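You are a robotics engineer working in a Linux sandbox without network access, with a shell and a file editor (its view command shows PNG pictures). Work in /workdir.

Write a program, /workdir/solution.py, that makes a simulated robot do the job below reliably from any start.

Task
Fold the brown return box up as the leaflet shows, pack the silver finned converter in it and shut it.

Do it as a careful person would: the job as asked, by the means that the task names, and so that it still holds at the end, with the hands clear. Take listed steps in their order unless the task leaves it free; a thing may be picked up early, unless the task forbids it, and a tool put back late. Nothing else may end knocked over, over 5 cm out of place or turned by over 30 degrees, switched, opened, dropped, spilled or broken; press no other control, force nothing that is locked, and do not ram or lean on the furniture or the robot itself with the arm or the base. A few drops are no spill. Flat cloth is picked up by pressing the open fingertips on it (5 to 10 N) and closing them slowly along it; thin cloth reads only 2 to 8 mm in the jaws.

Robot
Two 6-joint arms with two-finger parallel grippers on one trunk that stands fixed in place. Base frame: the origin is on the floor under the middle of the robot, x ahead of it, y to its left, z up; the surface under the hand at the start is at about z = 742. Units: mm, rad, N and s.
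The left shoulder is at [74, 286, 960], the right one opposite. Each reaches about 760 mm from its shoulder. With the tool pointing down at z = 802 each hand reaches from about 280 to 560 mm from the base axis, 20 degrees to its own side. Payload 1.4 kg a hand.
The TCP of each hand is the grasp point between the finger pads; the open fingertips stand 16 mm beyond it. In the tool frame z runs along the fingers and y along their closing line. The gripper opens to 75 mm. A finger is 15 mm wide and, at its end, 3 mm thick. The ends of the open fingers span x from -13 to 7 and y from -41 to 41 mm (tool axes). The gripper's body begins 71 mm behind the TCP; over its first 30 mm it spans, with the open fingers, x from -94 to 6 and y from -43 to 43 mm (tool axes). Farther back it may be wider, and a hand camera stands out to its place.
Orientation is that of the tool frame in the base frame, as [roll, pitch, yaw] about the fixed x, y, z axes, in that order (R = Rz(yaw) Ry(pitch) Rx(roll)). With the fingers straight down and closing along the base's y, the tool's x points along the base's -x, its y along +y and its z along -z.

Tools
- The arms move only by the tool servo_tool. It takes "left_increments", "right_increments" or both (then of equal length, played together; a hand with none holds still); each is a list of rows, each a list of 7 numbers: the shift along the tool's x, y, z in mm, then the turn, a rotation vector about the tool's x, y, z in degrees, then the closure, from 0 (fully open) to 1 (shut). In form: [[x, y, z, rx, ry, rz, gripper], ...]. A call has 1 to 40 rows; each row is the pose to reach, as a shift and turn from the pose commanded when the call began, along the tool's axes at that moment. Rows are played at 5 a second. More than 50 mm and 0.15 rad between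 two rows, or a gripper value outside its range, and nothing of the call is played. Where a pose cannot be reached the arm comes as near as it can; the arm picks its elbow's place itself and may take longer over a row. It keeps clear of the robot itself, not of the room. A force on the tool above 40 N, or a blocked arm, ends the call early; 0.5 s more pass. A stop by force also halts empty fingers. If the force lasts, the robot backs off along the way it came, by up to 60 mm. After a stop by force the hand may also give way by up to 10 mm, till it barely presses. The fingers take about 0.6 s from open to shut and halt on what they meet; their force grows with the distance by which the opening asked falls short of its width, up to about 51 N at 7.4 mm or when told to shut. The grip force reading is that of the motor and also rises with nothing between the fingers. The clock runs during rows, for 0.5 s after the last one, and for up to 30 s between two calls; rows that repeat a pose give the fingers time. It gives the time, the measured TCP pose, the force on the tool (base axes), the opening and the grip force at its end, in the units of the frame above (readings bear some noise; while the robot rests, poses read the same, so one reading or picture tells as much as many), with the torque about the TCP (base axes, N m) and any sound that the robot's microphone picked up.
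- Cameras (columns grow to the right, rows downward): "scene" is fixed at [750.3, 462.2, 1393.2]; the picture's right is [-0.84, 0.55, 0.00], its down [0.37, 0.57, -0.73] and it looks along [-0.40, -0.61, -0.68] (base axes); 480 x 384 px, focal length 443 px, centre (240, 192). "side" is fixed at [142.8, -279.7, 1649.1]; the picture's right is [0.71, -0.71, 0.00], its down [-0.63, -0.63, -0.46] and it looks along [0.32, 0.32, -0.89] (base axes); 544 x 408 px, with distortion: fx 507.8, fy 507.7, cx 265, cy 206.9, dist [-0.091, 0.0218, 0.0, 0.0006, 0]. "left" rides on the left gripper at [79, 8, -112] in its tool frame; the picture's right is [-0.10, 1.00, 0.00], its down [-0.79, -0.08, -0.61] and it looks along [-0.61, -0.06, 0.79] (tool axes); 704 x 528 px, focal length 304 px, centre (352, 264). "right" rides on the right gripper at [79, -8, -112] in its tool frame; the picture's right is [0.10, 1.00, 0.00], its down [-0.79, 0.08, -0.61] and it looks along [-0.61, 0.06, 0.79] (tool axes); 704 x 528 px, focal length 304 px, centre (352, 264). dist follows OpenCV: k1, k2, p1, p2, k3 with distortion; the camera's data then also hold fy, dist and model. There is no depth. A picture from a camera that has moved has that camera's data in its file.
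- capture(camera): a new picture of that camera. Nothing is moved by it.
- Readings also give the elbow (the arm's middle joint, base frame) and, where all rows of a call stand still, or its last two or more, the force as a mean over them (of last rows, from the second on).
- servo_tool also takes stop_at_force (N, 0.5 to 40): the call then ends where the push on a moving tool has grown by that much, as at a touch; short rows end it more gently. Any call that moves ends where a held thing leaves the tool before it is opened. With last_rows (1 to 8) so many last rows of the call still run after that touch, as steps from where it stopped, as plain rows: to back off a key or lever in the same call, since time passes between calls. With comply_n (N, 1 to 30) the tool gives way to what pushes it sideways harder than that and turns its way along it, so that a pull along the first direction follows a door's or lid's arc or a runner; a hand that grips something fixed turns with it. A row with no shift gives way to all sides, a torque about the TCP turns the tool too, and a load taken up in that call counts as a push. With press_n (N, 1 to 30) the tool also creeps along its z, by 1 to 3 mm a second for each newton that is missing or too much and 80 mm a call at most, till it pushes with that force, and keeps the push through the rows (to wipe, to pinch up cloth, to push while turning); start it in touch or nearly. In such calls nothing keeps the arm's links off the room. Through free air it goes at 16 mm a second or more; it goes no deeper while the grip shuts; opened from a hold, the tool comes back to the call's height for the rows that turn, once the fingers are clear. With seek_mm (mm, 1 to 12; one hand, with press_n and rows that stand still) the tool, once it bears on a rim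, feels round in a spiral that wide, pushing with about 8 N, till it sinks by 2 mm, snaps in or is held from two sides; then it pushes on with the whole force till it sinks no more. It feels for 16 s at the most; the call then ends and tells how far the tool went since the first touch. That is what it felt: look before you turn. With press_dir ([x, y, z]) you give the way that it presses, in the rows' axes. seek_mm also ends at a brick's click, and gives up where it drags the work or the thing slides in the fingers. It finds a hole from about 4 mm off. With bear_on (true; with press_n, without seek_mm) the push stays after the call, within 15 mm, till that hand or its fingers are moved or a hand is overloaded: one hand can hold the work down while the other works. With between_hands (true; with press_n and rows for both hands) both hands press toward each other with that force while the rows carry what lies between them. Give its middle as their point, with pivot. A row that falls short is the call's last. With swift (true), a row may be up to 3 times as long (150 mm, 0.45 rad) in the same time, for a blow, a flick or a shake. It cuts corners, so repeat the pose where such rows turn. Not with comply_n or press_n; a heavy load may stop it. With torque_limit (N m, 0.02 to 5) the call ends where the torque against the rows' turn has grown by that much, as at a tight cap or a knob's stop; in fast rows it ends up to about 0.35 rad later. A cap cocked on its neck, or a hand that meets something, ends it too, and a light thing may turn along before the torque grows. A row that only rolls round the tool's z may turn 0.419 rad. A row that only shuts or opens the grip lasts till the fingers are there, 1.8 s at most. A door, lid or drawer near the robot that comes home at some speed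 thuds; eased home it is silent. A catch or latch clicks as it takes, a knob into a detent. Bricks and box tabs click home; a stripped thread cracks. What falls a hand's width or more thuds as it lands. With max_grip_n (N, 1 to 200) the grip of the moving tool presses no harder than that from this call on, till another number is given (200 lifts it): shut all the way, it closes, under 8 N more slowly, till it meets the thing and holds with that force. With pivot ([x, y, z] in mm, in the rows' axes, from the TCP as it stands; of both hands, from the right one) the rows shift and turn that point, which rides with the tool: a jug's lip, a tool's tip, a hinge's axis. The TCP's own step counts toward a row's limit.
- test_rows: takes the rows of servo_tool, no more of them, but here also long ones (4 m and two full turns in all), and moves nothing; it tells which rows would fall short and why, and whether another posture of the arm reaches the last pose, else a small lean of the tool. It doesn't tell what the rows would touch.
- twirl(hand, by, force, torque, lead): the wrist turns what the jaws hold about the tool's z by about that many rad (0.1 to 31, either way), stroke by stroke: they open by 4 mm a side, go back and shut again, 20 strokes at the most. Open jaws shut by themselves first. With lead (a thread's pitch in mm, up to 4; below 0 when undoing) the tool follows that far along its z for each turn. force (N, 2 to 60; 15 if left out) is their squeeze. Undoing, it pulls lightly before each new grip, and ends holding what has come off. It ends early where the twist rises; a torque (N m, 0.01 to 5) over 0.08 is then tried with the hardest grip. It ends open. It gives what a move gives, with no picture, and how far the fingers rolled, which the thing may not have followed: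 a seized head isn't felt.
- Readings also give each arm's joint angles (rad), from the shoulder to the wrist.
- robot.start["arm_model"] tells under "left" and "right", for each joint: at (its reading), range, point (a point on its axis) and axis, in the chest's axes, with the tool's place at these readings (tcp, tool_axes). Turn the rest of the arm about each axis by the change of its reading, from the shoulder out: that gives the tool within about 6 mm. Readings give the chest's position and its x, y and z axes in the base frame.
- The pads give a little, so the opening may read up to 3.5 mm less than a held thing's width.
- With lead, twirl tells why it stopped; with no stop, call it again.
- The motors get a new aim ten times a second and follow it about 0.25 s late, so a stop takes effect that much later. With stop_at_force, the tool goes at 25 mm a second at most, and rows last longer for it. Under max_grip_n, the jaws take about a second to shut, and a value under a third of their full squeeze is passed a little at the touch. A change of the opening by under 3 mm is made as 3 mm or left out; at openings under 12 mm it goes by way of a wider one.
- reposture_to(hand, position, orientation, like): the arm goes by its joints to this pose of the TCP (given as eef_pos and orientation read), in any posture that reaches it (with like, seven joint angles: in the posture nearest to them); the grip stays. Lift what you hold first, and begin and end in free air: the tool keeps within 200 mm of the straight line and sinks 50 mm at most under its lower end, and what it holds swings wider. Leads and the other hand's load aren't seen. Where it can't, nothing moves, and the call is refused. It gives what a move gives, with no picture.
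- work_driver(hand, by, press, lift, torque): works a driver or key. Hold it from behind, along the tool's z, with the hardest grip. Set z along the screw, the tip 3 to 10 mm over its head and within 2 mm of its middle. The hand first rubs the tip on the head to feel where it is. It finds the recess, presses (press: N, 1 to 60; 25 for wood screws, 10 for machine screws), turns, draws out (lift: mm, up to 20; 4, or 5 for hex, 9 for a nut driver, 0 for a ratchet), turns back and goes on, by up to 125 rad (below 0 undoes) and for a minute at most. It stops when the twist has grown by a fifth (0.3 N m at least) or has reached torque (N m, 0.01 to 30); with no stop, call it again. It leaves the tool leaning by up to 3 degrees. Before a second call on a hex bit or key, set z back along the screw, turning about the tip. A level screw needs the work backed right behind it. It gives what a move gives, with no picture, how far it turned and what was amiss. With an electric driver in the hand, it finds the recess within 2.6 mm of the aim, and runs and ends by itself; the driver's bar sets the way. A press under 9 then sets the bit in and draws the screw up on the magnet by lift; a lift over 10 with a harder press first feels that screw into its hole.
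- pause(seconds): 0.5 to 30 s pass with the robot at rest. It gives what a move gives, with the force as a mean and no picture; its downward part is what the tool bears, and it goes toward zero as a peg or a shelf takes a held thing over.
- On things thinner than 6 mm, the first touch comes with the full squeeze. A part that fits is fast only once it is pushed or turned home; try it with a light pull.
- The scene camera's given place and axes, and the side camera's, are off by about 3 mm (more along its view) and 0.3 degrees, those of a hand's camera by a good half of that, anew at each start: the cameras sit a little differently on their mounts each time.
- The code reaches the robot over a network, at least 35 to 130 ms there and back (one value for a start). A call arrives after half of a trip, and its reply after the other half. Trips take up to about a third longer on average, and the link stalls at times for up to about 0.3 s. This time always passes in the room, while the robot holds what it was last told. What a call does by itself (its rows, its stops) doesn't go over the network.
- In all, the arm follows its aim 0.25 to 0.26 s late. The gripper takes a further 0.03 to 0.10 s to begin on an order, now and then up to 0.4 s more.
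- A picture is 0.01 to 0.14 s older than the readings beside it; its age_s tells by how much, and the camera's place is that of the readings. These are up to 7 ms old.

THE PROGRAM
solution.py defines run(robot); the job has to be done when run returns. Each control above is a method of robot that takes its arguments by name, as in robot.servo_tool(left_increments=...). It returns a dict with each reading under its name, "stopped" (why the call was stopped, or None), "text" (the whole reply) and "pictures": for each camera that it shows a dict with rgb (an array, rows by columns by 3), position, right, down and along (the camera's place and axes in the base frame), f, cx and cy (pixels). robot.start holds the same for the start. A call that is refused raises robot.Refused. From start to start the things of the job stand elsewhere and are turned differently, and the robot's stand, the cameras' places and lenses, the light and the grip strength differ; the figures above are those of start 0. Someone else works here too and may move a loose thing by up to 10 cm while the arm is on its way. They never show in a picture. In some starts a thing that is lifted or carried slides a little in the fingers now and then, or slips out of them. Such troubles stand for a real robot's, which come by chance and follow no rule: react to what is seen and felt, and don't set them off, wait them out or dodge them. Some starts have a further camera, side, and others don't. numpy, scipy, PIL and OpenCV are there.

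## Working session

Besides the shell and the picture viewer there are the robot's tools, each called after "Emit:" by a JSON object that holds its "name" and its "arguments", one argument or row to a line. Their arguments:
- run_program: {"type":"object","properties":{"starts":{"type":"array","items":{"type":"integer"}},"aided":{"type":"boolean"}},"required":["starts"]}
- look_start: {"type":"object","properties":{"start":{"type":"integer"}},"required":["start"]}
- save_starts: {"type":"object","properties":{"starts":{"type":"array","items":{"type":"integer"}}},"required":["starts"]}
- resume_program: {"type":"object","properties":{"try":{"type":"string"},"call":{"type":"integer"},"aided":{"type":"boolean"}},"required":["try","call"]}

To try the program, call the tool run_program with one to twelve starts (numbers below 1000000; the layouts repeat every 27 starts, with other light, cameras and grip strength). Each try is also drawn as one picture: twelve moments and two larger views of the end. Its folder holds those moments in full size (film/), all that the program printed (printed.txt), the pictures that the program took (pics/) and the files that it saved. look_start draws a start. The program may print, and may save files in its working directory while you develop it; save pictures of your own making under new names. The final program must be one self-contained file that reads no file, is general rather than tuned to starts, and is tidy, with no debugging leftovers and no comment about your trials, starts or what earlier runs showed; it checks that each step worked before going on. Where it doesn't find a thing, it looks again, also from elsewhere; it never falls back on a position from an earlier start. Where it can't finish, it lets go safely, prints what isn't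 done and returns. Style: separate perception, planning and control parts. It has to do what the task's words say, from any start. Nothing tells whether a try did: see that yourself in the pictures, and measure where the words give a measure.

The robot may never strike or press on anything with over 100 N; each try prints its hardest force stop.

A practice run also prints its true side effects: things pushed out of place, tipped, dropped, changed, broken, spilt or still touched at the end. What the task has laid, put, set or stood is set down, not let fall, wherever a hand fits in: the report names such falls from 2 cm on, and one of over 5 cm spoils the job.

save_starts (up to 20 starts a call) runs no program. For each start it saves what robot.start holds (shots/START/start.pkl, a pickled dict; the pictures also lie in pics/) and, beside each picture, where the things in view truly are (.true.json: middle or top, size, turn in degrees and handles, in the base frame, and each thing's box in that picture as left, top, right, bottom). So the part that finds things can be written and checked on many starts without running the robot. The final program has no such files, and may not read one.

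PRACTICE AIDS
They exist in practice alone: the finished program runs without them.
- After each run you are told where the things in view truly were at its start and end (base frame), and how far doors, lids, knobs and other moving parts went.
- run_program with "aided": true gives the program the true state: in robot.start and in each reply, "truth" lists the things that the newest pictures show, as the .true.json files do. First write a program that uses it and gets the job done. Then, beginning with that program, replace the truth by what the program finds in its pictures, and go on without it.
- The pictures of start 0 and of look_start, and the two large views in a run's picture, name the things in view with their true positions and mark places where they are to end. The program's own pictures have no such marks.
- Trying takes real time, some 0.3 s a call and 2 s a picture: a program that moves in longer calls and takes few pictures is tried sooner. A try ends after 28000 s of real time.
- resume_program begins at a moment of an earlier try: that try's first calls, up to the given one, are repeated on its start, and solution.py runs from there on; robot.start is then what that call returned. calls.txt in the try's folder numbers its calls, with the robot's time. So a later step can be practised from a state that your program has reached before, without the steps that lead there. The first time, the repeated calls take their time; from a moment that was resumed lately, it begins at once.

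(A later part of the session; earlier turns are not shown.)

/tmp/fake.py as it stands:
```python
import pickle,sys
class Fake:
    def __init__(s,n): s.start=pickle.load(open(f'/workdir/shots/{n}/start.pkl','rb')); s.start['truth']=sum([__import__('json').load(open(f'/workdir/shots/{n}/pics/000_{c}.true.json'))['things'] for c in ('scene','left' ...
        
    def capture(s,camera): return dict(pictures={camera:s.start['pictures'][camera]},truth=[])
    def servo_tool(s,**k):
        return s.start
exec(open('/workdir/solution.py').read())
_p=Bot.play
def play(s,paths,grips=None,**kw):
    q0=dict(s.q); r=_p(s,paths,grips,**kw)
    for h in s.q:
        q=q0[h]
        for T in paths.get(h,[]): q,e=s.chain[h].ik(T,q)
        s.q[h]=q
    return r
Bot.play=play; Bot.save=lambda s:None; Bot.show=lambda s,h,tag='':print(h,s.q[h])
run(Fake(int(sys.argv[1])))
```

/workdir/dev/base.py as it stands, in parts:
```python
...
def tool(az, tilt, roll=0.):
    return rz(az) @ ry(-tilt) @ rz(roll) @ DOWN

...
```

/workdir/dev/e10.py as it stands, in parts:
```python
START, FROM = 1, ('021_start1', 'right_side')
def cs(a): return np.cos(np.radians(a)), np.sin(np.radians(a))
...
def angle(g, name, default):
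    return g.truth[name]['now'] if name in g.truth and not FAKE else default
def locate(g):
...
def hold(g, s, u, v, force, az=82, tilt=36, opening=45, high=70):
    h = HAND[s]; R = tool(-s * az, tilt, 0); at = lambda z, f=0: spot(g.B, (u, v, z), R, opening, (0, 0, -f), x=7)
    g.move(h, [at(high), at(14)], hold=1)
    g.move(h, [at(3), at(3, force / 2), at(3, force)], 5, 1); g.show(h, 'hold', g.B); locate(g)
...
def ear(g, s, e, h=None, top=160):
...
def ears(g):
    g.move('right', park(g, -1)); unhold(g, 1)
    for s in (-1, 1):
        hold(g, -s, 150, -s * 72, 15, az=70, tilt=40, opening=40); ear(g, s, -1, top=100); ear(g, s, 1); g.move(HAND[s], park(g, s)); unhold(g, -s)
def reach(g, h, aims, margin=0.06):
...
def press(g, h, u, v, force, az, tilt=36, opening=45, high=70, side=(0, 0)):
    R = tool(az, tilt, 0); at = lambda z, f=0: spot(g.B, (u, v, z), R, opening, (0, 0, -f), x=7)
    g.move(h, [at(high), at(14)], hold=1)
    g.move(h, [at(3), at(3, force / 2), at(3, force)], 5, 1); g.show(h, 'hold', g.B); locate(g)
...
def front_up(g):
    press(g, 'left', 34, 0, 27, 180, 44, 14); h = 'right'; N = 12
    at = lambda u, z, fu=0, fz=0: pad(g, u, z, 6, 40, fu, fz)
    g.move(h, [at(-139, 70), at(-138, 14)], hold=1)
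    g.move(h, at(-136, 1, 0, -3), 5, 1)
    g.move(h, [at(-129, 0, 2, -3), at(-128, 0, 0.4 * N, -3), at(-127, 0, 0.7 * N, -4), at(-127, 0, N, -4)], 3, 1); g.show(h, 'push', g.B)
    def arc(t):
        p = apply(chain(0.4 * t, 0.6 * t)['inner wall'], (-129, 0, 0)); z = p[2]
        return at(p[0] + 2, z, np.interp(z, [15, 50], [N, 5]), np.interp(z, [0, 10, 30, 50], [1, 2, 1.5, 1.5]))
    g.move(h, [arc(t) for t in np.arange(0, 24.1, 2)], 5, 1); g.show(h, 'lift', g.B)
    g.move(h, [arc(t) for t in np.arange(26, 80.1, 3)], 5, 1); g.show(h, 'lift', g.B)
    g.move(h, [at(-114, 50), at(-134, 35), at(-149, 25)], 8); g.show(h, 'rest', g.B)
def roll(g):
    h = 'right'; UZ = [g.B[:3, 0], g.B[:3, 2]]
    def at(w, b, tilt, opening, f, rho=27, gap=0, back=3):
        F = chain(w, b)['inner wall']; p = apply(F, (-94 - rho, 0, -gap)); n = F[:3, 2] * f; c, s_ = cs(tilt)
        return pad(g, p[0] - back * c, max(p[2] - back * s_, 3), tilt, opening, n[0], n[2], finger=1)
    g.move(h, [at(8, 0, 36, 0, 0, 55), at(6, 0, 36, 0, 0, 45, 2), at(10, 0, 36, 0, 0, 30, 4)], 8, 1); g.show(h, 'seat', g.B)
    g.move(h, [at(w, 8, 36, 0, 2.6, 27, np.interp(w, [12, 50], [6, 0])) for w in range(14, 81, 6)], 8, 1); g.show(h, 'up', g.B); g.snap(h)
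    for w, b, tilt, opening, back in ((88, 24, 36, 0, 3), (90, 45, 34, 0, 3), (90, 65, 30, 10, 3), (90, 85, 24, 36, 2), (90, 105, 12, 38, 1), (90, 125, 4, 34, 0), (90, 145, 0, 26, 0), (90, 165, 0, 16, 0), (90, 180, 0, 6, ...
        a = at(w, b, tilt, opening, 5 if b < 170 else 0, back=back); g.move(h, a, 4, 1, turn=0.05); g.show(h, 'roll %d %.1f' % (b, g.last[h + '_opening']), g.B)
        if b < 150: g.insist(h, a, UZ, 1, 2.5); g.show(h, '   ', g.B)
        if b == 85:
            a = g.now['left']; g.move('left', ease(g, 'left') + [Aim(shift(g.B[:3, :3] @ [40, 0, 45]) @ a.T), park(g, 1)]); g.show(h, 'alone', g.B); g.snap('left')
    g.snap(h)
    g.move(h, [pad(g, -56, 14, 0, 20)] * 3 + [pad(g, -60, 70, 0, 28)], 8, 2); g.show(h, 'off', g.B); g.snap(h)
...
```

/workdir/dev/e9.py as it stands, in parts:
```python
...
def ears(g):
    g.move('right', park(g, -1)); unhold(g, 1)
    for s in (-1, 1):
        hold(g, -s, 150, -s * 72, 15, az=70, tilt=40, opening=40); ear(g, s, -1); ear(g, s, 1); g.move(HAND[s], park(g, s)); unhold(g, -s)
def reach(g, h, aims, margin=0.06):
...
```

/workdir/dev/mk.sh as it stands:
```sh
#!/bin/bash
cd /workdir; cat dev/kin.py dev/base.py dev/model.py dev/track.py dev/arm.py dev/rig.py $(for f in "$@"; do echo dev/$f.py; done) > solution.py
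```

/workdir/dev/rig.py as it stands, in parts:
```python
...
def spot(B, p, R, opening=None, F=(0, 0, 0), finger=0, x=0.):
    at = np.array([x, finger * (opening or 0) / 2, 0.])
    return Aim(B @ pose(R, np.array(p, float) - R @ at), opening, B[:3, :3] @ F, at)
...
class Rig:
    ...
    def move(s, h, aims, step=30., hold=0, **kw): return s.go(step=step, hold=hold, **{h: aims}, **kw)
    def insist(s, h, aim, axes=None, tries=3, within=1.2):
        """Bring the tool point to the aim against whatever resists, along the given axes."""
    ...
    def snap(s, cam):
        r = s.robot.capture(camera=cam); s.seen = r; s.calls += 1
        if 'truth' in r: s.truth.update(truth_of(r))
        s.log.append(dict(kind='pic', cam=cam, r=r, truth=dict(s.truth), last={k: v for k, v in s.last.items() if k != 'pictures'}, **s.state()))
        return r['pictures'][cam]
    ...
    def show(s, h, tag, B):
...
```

```bash
cd /workdir
python3 - <<'EOF'
s=open('dev/e10.py').read()
s=s.replace("('021_start1', 'right_side')","('023_start1', 'turn')").replace("ear(g, s, -1, top=100)","ear(g, s, -1)")
s=s.replace("    press(g, 'left', 34, 0, 27, 180, 44, 14); h = 'right'; N = 12\n","""    R = tool(180, 47, 0); hold = lambda u, z, f=0: spot(g.B, (u, -3, z), R, 75, (0, 0, -f), x=7)
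    g.move('left', [hold(34, 70), hold(34, 28)], hold=1); g.show('left', 'above', g.B)
    g.move('left', hold(26, 14, 2), 3, 1); g.show('left', 'lower', g.B)
    g.move('left', [hold(16, 1, 3), hold(16, 0, 14), hold(16, 0, 27)], 3, 1); g.show('left', 'hold', g.B); g.snap('left'); locate(g)
    h = 'right'; N = 12
""")
s=s.replace("        if b == 85:","        if b == 105:").replace("(90, 85, 24, 36, 2), (90, 105, 12, 38, 1)","(90, 85, 28, 30, 2), (90, 105, 22, 36, 1)")
s=s.replace("        if b < 150: g.insist(h, a, UZ, 1, 2.5); g.show(h, '   ', g.B)\n","        if b < 150: g.insist(h, a, UZ, 1, 2.5); g.show(h, '   ', g.B)\n        if not 70 < angle(g, 'front wall', 90) < 112: return\n")
open('dev/e10.py','w').write(s)
EOF
dev/mk.sh cal e10 main; python3 dev/fake.py 1 2>&1 | grep -E '!!|==|Error|^carry' | tail -n 9
```

```text
carry 3 right 1 1
   !! call 62 {'hands': 14}
== turn call 69 t=192
== front_up call 79 t=216
   !! call 90 {'hands': 6}
   !! call 91 {'hands': 6}
   !! call 92 {'hands': 1}
   !! call 93 {'hands': 1}
== roll call 103 t=267
```

```bash
cd /workdir; python3 - <<'EOF'
s=open('dev/e10.py').read()
s=s.replace("((88, 24, 36, 0, 3), (90, 45, 34, 0, 3), (90, 65, 30, 10, 3), (90, 85, 28, 30, 2), (90, 105, 22, 36, 1), (90, 125, 4, 34, 0)","((88, 24, 36, 46, 3), (90, 45, 36, 48, 3), (90, 65, 36, 48, 3), (90, 85, 36, 48, 2), (90, 105, 34, 46, 1), (90, 125, 8, 36, 0)")
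open('dev/e10.py','w').write(s)
EOF
dev/mk.sh cal e10 main; python3 dev/fake.py 1 2>&1 | grep -E '!!|==|Error|^carry' | tail -n 5
```

```text
   !! call 90 {'hands': 12}
   !! call 91 {'hands': 14}
   !! call 92 {'hands': 2}
   !! call 93 {'hands': 2}
== roll call 103 t=266
```

Emit:
{"name": "resume_program", "arguments": {
  "try": "023_start1",
  "call": 69,
  "aided": true
}}

```text
start 1: the program ran to its end; ended at 246 s after 21 calls; force stops 0; side effects: pk box is still touched; pk box roll is still touched; pk box inner is still touched; pk box right back ear is still touched; picture: runs/030_start1/film.png
truly, at the start (base frame, mm): brown return box middle [386.0, 92.0, 741.0], turned -77.0 degrees; silver finned converter middle [328.0, -132.0, 752.0], turned 17.0 degrees; brown return box inside top [387.0, 93.0, 743.0], turned -77.0 degrees; brown return box left side middle [364.0, 191.0, 741.0], turned to 0.0 degrees (shut 90.0, open 0.0); brown return box left front ear middle [296.0, 175.0, 741.0], turned to -0.0 degrees (shut 90.0, open 0.0); brown return box right front ear middle [340.0, -21.0, 741.0], turned to -0.0 degrees (shut 90.0, open 0.0); brown return box left back ear middle [430.0, 205.0, 741.0], turned to 0.0 degrees (shut 90.0, open 0.0); brown return box front wall middle [319.0, 77.0, 741.0], turned to -0.0 degrees (shut 90.0, open 0.0); brown return box wall top middle [297.0, 73.0, 741.0], turned to -0.0 degrees (shut 90.0, open 0.0); brown return box back wall middle [452.0, 107.0, 741.0], turned to 0.0 degrees (shut 90.0, open 0.0); brown return box inner wall middle [276.0, 68.0, 741.0], turned to 0.0 degrees (shut 90.0, open 0.0); brown return box right side middle [408.0, -6.0, 741.0], turned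 to 0.0 degrees (shut 90.0, open 0.0); brown return box left lid wing middle [497.0, 209.0, 741.0], turned to 0.0 degrees (shut 90.0, open 0.0); brown return box lid middle [514.0, 121.0, 741.0], turned to 0.0 degrees (shut 90.0, open 0.0); burnt fan middle [279.0, -280.0, 754.0], turned -96.0 degrees; tray middle [410.0, -260.0, 754.0], turned -90.0 degrees
truly, at the end (base frame, mm): brown return box middle [388.0, 88.0, 741.0], turned 3.0 degrees; silver finned converter middle [328.0, -132.0, 752.0], turned 17.0 degrees; brown return box inside top [388.0, 90.0, 743.0], turned 3.0 degrees; brown return box wall top middle [390.0, 56.0, 780.0], turned to 4.0 degrees (shut 90.0, open 0.0); brown return box front wall middle [391.0, 47.0, 759.0], turned to 112.8 degrees (shut 90.0, open 0.0); brown return box inner wall middle [390.0, 66.0, 799.0], turned to 1.5 degrees (shut 90.0, open 0.0); brown return box back wall middle [385.0, 156.0, 742.0], turned to 0.7 degrees (shut 90.0, open 0.0); brown return box right back ear middle [463.0, 125.0, 767.0], turned to 127.7 degrees (shut 90.0, open 0.0); brown return box right front ear middle [472.0, 68.0, 763.0], turned to 152.1 degrees (shut 90.0, open 0.0); brown return box left front ear middle [308.0, 59.0, 764.0], turned to 151.1 degrees (shut 90.0, open 0.0); brown return box right side middle [480.0, 94.0, 758.0], turned to 57.9 degrees (shut 90.0, open 0.0); brown return box left back ear middle [312.0, 135.0, 769.0], turned to 76.0 degrees (shut 90.0, open 0.0); brown return box left side middle [297.0, 83.0, 758.0], turned to 57.4 degrees (shut 90.0, open 0.0); brown return box lid middle [381.0, 219.0, 743.0], turned to 0.5 degrees (shut 90.0, open 0.0); brown return box right lid wing middle [471.0, 227.0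, 743.0], turned to 0.6 degrees (shut 90.0, open 0.0); brown return box left lid wing middle [291.0, 217.0, 743.0], turned to 0.6 degrees (shut 90.0, open 0.0)
truly, parts that move: brown return box left side turns from 90 (shut) to 0 (open) degrees: 0 at the start, 0 to 70.1 on the way, 57.4 at the end; brown return box left front ear turns from 90 (shut) to 0 (open) degrees: -0 at the start, -0 to 151.1 on the way, 151.1 at the end; brown return box right front ear turns from 90 (shut) to 0 (open) degrees: -0 at the start, -0 to 152.1 on the way, 152.1 at the end; brown return box left back ear turns from 90 (shut) to 0 (open) degrees: 0 at the start, 0 to 107.5 on the way, 76 at the end; brown return box front wall turns from 90 (shut) to 0 (open) degrees: -0 at the start, -0 to 112.8 on the way, 112.8 at the end; brown return box wall top turns from 90 (shut) to 0 (open) degrees: -0 at the start, -0.9 to 11.5 on the way, 4 at the end; brown return box back wall turns from 90 (shut) to 0 (open) degrees: 0 at the start, 0 to 1 on the way, 0.7 at the end; brown return box inner wall turns from 90 (shut) to 0 (open) degrees: 0 at the start, -0.5 to 10.2 on the way, 1.5 at the end
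above l 34.8 -5.7 31.5 F -1.3 -0.1 -1.3 |ls=70 rs=66 lfe=84 rfe=84 lbe=76 rbe=79| 388 72 90 0
lower l 29.8 -1.3 12.1 F -0.6 0.1 -1.7 |ls=69| 389 71 90 0
hold l 17.2 -0.8 -1.8 F -0.2 -0.1 -27.1 |rs=65 lbe=108 rbe=125 bw=1| 389 80 92 0
push r -125.2 3.8 0.8 F 11.6 -0.0 -4.2 |rbe=127| 389 82 92 0
lift r -113.1 1.7 29.2 F 8.9 0.2 0.6 |ls=68 lbe=106 rbe=129 fw=11 wt=12 iw=10| 388 88 93 0
lift r -72.5 1.9 72.6 F 2.9 0.1 -0.7 |fw=57 wt=10 iw=8| 
rest r -147.6 5.8 23.7 F -0.1 0.1 0.9 |fw=20 wt=0 iw=0| 
== front_up call 79 t=225
seat r -128.5 5.5 6.9 F 0.5 0.0 -0.4 |wt=-1| 
up r -58.5 4.5 74.5 F 2.0 0.2 -0.2 |lbe=104 fw=72 wt=6 iw=5| 
roll 24 45.4 r -34.3 4.0 76.0 F 1.9 0.5 -0.7 |lfe=92 rfe=92 fw=91| 
    r -39.5 5.9 70.1 F 0.6 0.3 0.2 |lfe=89 rfe=89 fw=89| 
roll 45 48.2 r -32.4 7.1 57.0 F 2.9 0.2 -1.6 |lfe=110 rfe=106 lbe=104 fw=97| 
    r -32.0 7.3 57.6 F 2.3 0.4 -0.8 |ls=66 lbe=102| 
roll 65 48.2 r -34.8 8.9 44.8 F 4.7 -0.2 -4.1 |ls=65 rs=63 lfe=113 rfe=110 lbe=100 fw=99 wt=4 iw=2| 
    r -29.8 8.9 43.6 F 4.8 0.2 -2.8 |ls=63 rs=62 lfe=135 rfe=133 lbe=76 fw=106| 
roll 85 48.4 r -27.0 8.9 42.2 F 3.6 -0.5 -6.4 |ls=60 rs=61 lfe=146 rfe=147 fw=110| 
    r -24.4 8.9 41.6 F 5.6 -0.5 -8.1 |ls=57 rs=58 lfe=151 rfe=152 rbe=128 fw=113| 
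== roll call 90 t=246
```

```bash
cd /workdir; ls dev runs | head -100; wc -l dev/*.py
```

```text
dev:
all.py
arm.py
base.py
cal.py
cal0.pkl
cal1.pkl
cal15.pkl
calib1.py
calib2.py
calib3.py
clear.py
e1.py
e10.py
e2.py
e3.py
e4.py
e5.py
e6.py
e7.py
e8.py
e9.py
fake.py
geo.py
kin.py
main.py
mk.sh
model.py
mont.py
ortho.npy
rig.py
track.py
trueposes.json
views.pkl
views2.pkl

runs:
003_start0
004_start0
005_start0
005_start1
005_start15
006_start1
007_start1
008_start1
009_start1
010_start1
011_start1
012_start1
013_start1
014_start1
015_start1
016_start1
017_start1
018_start1
019_start1
020_start1
021_start1
022_start1
023_start1
024_start1
025_start1
026_start1
027_start1
028_start1
029_start1
030_start1
    5 dev/all.py
   87 dev/arm.py
   81 dev/base.py
    6 dev/cal.py
   12 dev/calib1.py
   31 dev/calib2.py
   62 dev/calib3.py
   46 dev/clear.py
   15 dev/e1.py
  167 dev/e10.py
   22 dev/e2.py
   19 dev/e3.py
   22 dev/e4.py
   54 dev/e5.py
   61 dev/e6.py
   80 dev/e7.py
   94 dev/e8.py
  176 dev/e9.py
   30 dev/fake.py
   31 dev/geo.py
   47 dev/kin.py
   18 dev/main.py
   61 dev/model.py
   11 dev/mont.py
  111 dev/rig.py
  116 dev/track.py
 1465 total
```

```bash
cd /workdir; cat dev/base.py dev/model.py dev/rig.py
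```

```text
import numpy as np, cv2, pickle, time
from scipy.spatial.transform import Rotation as Rot
np.set_printoptions(precision=2, suppress=True, linewidth=200)

def pose(R, p):
    T = np.eye(4); T[:3, :3] = R; T[:3, 3] = p
    return T
def rx(a): return Rot.from_euler('x', a, degrees=True).as_matrix()
def ry(a): return Rot.from_euler('y', a, degrees=True).as_matrix()
def rz(a): return Rot.from_euler('z', a, degrees=True).as_matrix()
DOWN = np.diag([-1., 1., -1.])
def read_pose(r, h):
    return pose(Rot.from_euler('xyz', r[h + '_orientation']).as_matrix(), r[h + '_eef_pos'])
def interp(A, B, step=30., turn=0.1):
    w = Rot.from_matrix(A[:3, :3].T @ B[:3, :3]).as_rotvec()
    n = max(1, int(np.ceil(max(np.linalg.norm(B[:3, 3] - A[:3, 3]) / step, np.linalg.norm(w) / turn))))
    return [pose(A[:3, :3] @ Rot.from_rotvec(w * k / n).as_matrix(), A[:3, 3] + (B[:3, 3] - A[:3, 3]) * k / n) for k in range(1, n + 1)]

class Bot:
    def __init__(s, robot):
        s.r = robot; s.last = robot.start
        s.cmd = {h: read_pose(robot.start, h) for h in ('left', 'right')}
        s.grip = {h: 1 - robot.start[h + '_opening'] / 75. for h in ('left', 'right')}
        s.log = []
        s.chain = {h: Chain(robot.start, h) for h in ('left', 'right')}
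        s.q = {h: np.array(robot.start[h + '_joint angles'])[Chain.JOINTS] for h in ('left', 'right')}
    def rows(s, h, poses, grips):
        inv = np.linalg.inv(s.cmd[h]); out = []
        for T, g in zip(poses, grips):
            D = inv @ T
            out.append([*map(float, D[:3, 3]), *map(float, np.degrees(Rot.from_matrix(D[:3, :3]).as_rotvec())), float(np.clip(g, 0, 1))])
        return out
    def play(s, paths, grips=None, **kw):
        n = max(len(p) for p in paths.values())
        paths = {h: list(p) + [p[-1]] * (n - len(p)) for h, p in paths.items()}
        G = {}
        for h in paths:
            q = s.q[h]
            for k, T in enumerate(paths[h]):
                q, e = s.chain[h].ik(T, q, 0.01)
                if e > 0.5: raise RuntimeError('unreachable %s row %d of %d err %.1f q %s p %s' % (h, k, n, e, q, T[:3, 3]))
        for h in paths:
            g = (grips or {}).get(h, s.grip[h])
            G[h] = [g] * n if np.isscalar(g) else list(g) + [g[-1]] * (n - len(g))
        for i in range(0, n, 40):
            args = {h + '_increments': s.rows(h, paths[h][i:i + 40], G[h][i:i + 40]) for h in paths}
            s.last = s.r.servo_tool(**args, **kw)
            for h in paths:
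                s.cmd[h] = paths[h][i:i + 40][-1]; s.grip[h] = G[h][i:i + 40][-1]
            s.log.append(dict(kind='move', cmd={h: T.copy() for h, T in s.cmd.items()}, r={k: v for k, v in s.last.items() if k != 'pictures'}))
            for h in paths: s.q[h] = np.array(s.last[h + '_joint angles'])[Chain.JOINTS]
            for l in s.last['text'].split('\n'):
                if not l.startswith(('time_s', 'left_', 'right_', 'chest', 'left joints', 'right joints')): print('  NOTE', l)
            if s.last['stopped']:
                print('STOPPED', s.last['stopped'])
                for h in paths: s.cmd[h] = read_pose(s.last, h)
                break
        return s.last
    def go(s, step=30., turn=0.1, grips=None, **targets):
        return s.play({h: interp(s.cmd[h], T, step, turn) for h, T in targets.items()}, grips)
    def show(s, h, tag=''):
        M = read_pose(s.last, h); D = np.linalg.inv(s.cmd[h]) @ M
        print(tag, h, 't=%.1f' % s.last['time_s'], 'pos', M[:3, 3], 'lag', M[:3, 3] - s.cmd[h][:3, 3], 'rot', np.degrees(Rot.from_matrix(D[:3, :3]).as_rotvec()), 'F', s.last[h + '_force'], 'open', s.last[h + '_opening'])
    def snap(s, cam):
        r = s.r.capture(camera=cam)
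        s.log.append(dict(kind='pic', cam=cam, cmd={h: T.copy() for h, T in s.cmd.items()}, r=r, last={k: v for k, v in s.last.items() if k != 'pictures'}))
        return r
    def save(s, name='log.pkl'):
        pickle.dump(dict(start=s.r.start, log=s.log), open(name, 'wb'))

def tool(az, tilt, roll=0.):
    return rz(az) @ ry(-tilt) @ rz(roll) @ DOWN

def path_ok(b, h, path, margin=0.05, q=None):
    q = b.q[h] if q is None else q
    for T in path:
        q, e = b.chain[h].ik(T, q, margin)
        if e > 0.5: return False
    return True
def truth_of(r):
    return {t['name'].replace('brown return box', '').strip() or 'box': t for t in r['truth']}
# Box frame: origin under the middle of the base panel, u (x) from the front wall to the back wall, v (y) to the left.
THICK = 3.0
def mirrored(half):
    return half + [(u, -v) for u, v in half[::-1]]
def flipped(outline):
    return [(u, -v) for u, v in outline[::-1]]
SIDE = [(45.7, 81.5), (45.7, 119.5), (-45.7, 119.5), (-45.7, 81.5)]
FRONT_EAR = [(-45.7, 84.5), (-45.7, 117.5), (-74.0, 117.5), (-94.0, 107.5), (-94.0, 84.5)]
BACK_EAR = [(91.5, 84.5), (91.5, 107.5), (71.3, 117.5), (45.7, 117.5), (45.7, 84.5)]
WING = [(168.7, 77.0), (157.3, 107.0), (127.0, 107.0), (113.9, 100.6), (104.7, 94.3), (98.6, 88.3), (95.2, 83.3), (93.5, 77.0)]
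# name: parent, point on the crease, direction of the crease (folding up is positive), outline
PANELS = {
    'base': (None, (0, 0), (1, 0), mirrored([(49, 81.5), (-49, 81.5)])),
    'left side': ('base', (0, 81.5), (1, 0), SIDE),
    'right side': ('base', (0, -81.5), (-1, 0), flipped(SIDE)),
    'left front ear': ('left side', (-45.7, 0), (0, 1), FRONT_EAR),
    'right front ear': ('right side', (-45.7, 0), (0, 1), flipped(FRONT_EAR)),
    'left back ear': ('left side', (45.7, 0), (0, -1), BACK_EAR),
    'right back ear': ('right side', (45.7, 0), (0, -1), flipped(BACK_EAR)),
    'front wall': ('base', (-49, 0), (0, 1), mirrored([(-49, 81.5), (-54, 83), (-87, 83)])),
    'wall top': ('front wall', (-87, 0), (0, 1), mirrored([(-87, 78.5), (-94, 78.5)])),
    'inner wall': ('wall top', (-94, 0), (0, 1), mirrored([(-94, 78.5), (-129, 75.6), (-129, 62), (-132, 60), (-132, 29), (-129, 27)])),
    'back wall': ('base', (49, 0), (0, -1), mirrored([(87, 81.5), (49, 81.5)])),
    'lid': ('back wall', (87, 0), (0, -1), mirrored([(175.5, 78), (168.7, 78), (168.7, 77), (93.5, 77), (93.5, 78), (87, 78)])),
    'left lid wing': ('lid', (0, 77), (1, 0), WING),
    'right lid wing': ('lid', (0, -77), (-1, 0), flipped(WING)),
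    'lid flap': ('lid', (175, 0), (0, -1), mirrored([(205, 60.5), (175, 72.5)])),
}
SLOT = [(-39.7, 26.6), (-44, 26.6), (-44, 62.6), (-39.7, 62.6)]
SLOTS = [SLOT, flipped(SLOT)]
NAMES = list(PANELS)

def panel_frames(angles):
    out = {}
    for name, (parent, at, axis, _) in PANELS.items():
        T = np.eye(4)
        if parent:
            R = rodrigues((*axis, 0), np.radians(angles.get(name, 0.0)))
            p = np.array([*at, THICK / 2])
            T[:3, :3], T[:3, 3] = R, p - R @ p
            T = out[parent] @ T
        out[name] = T
    return out

def apply(T, P):
    return np.asarray(P, float) @ T[:3, :3].T + T[:3, 3]

def outline_samples(step=3.0):
    """Points along every cut edge of the card, on both faces: panel index, point, outward normal, edge id."""
    rows = []; eid = 0
    for i, name in enumerate(NAMES):
        for poly in [PANELS[name][3]] + (SLOTS if name == 'base' else []):
            poly = np.array(poly, float)
            for a, b in zip(poly, np.roll(poly, -1, 0)):
                L = np.linalg.norm(b - a); t = (b - a) / L; eid += 1
                n = max(1, int((L - 2) / step))
                if L < 2.5: continue
                for s in (np.arange(n) + 0.5) / n * (L - 2) + 1:
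                    for z in (0, THICK):
                        rows.append([i, *(a + t * s), z, t[1], -t[0], 0, t[0], t[1], 0, eid])
    return np.array(rows)
HANDS = ('left', 'right')
HAND = {1: 'left', -1: 'right'}
STIFF = np.array([80, 80, 80, 10, 10, 10.]); DRAG = np.array([.5, .8, .6, .1, .07, .06]); FLEX = 0.06
class Aim:
    """The fingertips' pose T and opening, and the force F (base axes) that the tool point `at` is to put on the work."""
    def __init__(s, T, opening=None, F=(0, 0, 0), at=(0, 0, 0)):
        s.T, s.opening, s.F, s.at = T, opening, np.array(F, float), np.array(at, float)
    def point(s): return apply(s.T, s.at)
def spot(B, p, R, opening=None, F=(0, 0, 0), finger=0, x=0.):
    at = np.array([x, finger * (opening or 0) / 2, 0.])
    return Aim(B @ pose(R, np.array(p, float) - R @ at), opening, B[:3, :3] @ F, at)
def between(A, B, step, turn):
    P = interp(A.T, B.T, step, turn); n = len(P)
    return [Aim(T, A.opening + (B.opening - A.opening) * (k + 1) / n, A.F + (B.F - A.F) * (k + 1) / n, B.at) for k, T in enumerate(P)]
CHECK = None
class Rig:
    def __init__(s, robot, start=None):
        s.robot = robot; s.last = robot.start; s.start = start = start or robot.start
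        s.model = {h: ArmModel(start, h) for h in HANDS}
        s.log = []; s.calls = 0; s.truth = {}
        s.qc = {h: s.joints(h) for h in HANDS}; s.qd = dict(s.qc)
        s.cmd = {h: read_pose(robot.start, h) for h in HANDS}
        s.now = {h: Aim(s.tip(h), 75.0) for h in HANDS}
    def joints(s, h):
        return s.model[h].chain.ik(read_pose(s.last, h), np.array(s.last[h + '_joint angles'])[Chain.JOINTS], -0.1)[0]
    def tip(s, h):
        q = s.joints(h)
        return s.model[h].tip(q - FLEX * (s.qc[h] - q))
    def point(s, h): return apply(s.tip(h), s.now[h].at)
    def push(s, h):
        q = s.joints(h); _, P, A = s.model[h].chain.frames(q)
        J = np.cross(A, s.point(h) - P) / 1000
        return np.linalg.lstsq(J / DRAG[:, None], STIFF * (s.qc[h] - q) / DRAG, rcond=None)[0]
    def plan(s, h, path):
        q = s.qd[h]; out = []; m = s.model[h]
        for k, a in enumerate(path):
            q, e = m.solve(a.T, q)
            if e > 0.5: raise RuntimeError('unreachable %s row %d of %d err %.1f q %s p %s' % (h, k, len(path), e, q, a.T[:3, 3]))
            _, P, A = m.chain.frames(q)
            tau = np.cross(A, a.point() - P) @ a.F / 1000
            out.append((q, np.clip(q + (1 + FLEX) * tau / STIFF, m.chain.lo + 0.005, m.chain.hi - 0.005), a))
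        return out
    def play(s, paths, **kw):
        n = max(len(p) for p in paths.values()); Q = {}
        for h, path in paths.items():
            Q[h] = s.plan(h, path); Q[h] += Q[h][-1:] * (n - len(path))
        if CHECK: CHECK(s, Q)
        fine = {h: [] for h in Q}; prev = {h: s.qc[h] for h in Q}
        for k in range(n):
            gaps = [pose_gap(s.model[h].chain.fk(Q[h][k][1]), s.model[h].chain.fk(prev[h])) for h in Q]
            m = int(max(max(np.linalg.norm(d[:3]) / 42, np.linalg.norm(d[3:]) / 0.13) for d in gaps)) + 1
            for h in Q:
                qd, q, a = Q[h][k]
                fine[h] += [(qd, prev[h] + (q - prev[h]) * (j + 1) / m, a) for j in range(m)]; prev[h] = q
        Q = fine; n = len(Q[h])
        for i in range(0, n, 40):
            args = {}
            for h in paths:
                rows = []
                for qd, q, a in Q[h][i:i + 40]:
                    T = s.model[h].chain.fk(q); D = inv(s.cmd[h]) @ T
                    rows.append([*map(float, D[:3, 3]), *map(float, np.degrees(rotvec(D[:3, :3]))), float(np.clip(1 - a.opening / 75, 0, 1))])
                args[h + '_increments'] = rows; s.cmd[h], s.qc[h], s.qd[h], s.now[h] = T, q, qd, a
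            s.last = s.robot.servo_tool(**args, **kw); s.note()
            if 'out of reach' in s.last['text'] or (s.last['stopped'] and 'stop_at_force' not in kw): raise RuntimeError('call cut short')
            if s.last['stopped']:
                print('STOPPED', s.last['stopped'])
                for h in paths: s.cmd[h] = read_pose(s.last, h); s.qd[h] = s.qc[h] = s.joints(h); s.now[h] = Aim(s.tip(h), s.now[h].opening)
                break
        return s.last
    def state(s): return dict(cmd=dict(s.cmd), qc=dict(s.qc), qd=dict(s.qd), now={h: dict(vars(a)) for h, a in s.now.items()})
    def note(s):
        s.calls += 1
        s.log.append(dict(kind='move', r={k: v for k, v in s.last.items() if k != 'pictures'}, **s.state()))
        if 'truth' in s.last: s.truth.update(truth_of(s.last))
        for l in s.last['text'].split('\n'):
            if not l.startswith(('time_s', 'left_', 'right_', 'chest', 'left joints', 'right joints', 'stops so far', 'stopped in')): print('  NOTE', l)
    def go(s, step=30., turn=0.12, hold=0, options={}, **targets):
        paths = {}
        for h, Ts in targets.items():
            A = s.now[h]; A = Aim(s.model[h].tip(s.qd[h]), A.opening, A.F, A.at); paths[h] = []
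            for T in (Ts if isinstance(Ts, list) else [Ts]):
                T = Aim(T.T, A.opening if T.opening is None else T.opening, T.F, T.at)
                paths[h] += between(A, T, step, turn); A = T
            paths[h] += [A] * hold
        return s.play(paths, **options)
    def move(s, h, aims, step=30., hold=0, **kw): return s.go(step=step, hold=hold, **{h: aims}, **kw)
    def insist(s, h, aim, axes=None, tries=3, within=1.2):
        """Bring the tool point to the aim against whatever resists, along the given axes."""
        extra = np.zeros(3); P = np.eye(3) if axes is None else np.array(axes).T @ np.array(axes)
        for _ in range(tries):
            e = P @ (aim.point() - s.point(h))
            if np.linalg.norm(e) < within: return True
            extra += e
            s.move(h, Aim(shift(extra) @ aim.T, aim.opening, aim.F, aim.at), 3, 1)
        return np.linalg.norm(P @ (aim.point() - s.point(h))) < 2 * within
    def pause(s, t): s.last = s.robot.pause(seconds=t); s.note()
    def snap(s, cam):
        r = s.robot.capture(camera=cam); s.seen = r; s.calls += 1
        if 'truth' in r: s.truth.update(truth_of(r))
        s.log.append(dict(kind='pic', cam=cam, r=r, truth=dict(s.truth), last={k: v for k, v in s.last.items() if k != 'pictures'}, **s.state()))
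        return r['pictures'][cam]
    def save(s): pickle.dump(dict(start=s.start, log=s.log, model={h: (m.x, m.tip_in_camera) for h, m in s.model.items()}), open('log.pkl', 'wb'))
    def show(s, h, tag, B):
        t = s.truth
        ang = {''.join(w[0] for w in k.split()): v['now'] for k, v in t.items() if 'now' in v}
        old = getattr(s, 'shown', {}); new = {k: v for k, v in ang.items() if abs(v - old.get(k, 0)) > 0.9}; s.shown = {**old, **new}
        bx = t.get('box'); where = '%d %d %d %d' % (*bx['centre'][:2], bx['yaw'] + 90, bx['tilt']) if bx else ''
        same = where == getattr(s, 'where', None); s.where = where
        f = lambda v: ' '.join('%.1f' % x for x in v)
        print('%s %s %s F %s |%s| %s' % (tag, h[0], f(apply(inv(B), s.point(h))), f(B[:3, :3].T @ s.push(h)), ' '.join('%s=%.0f' % kv for kv in new.items()), '' if same else where))
```

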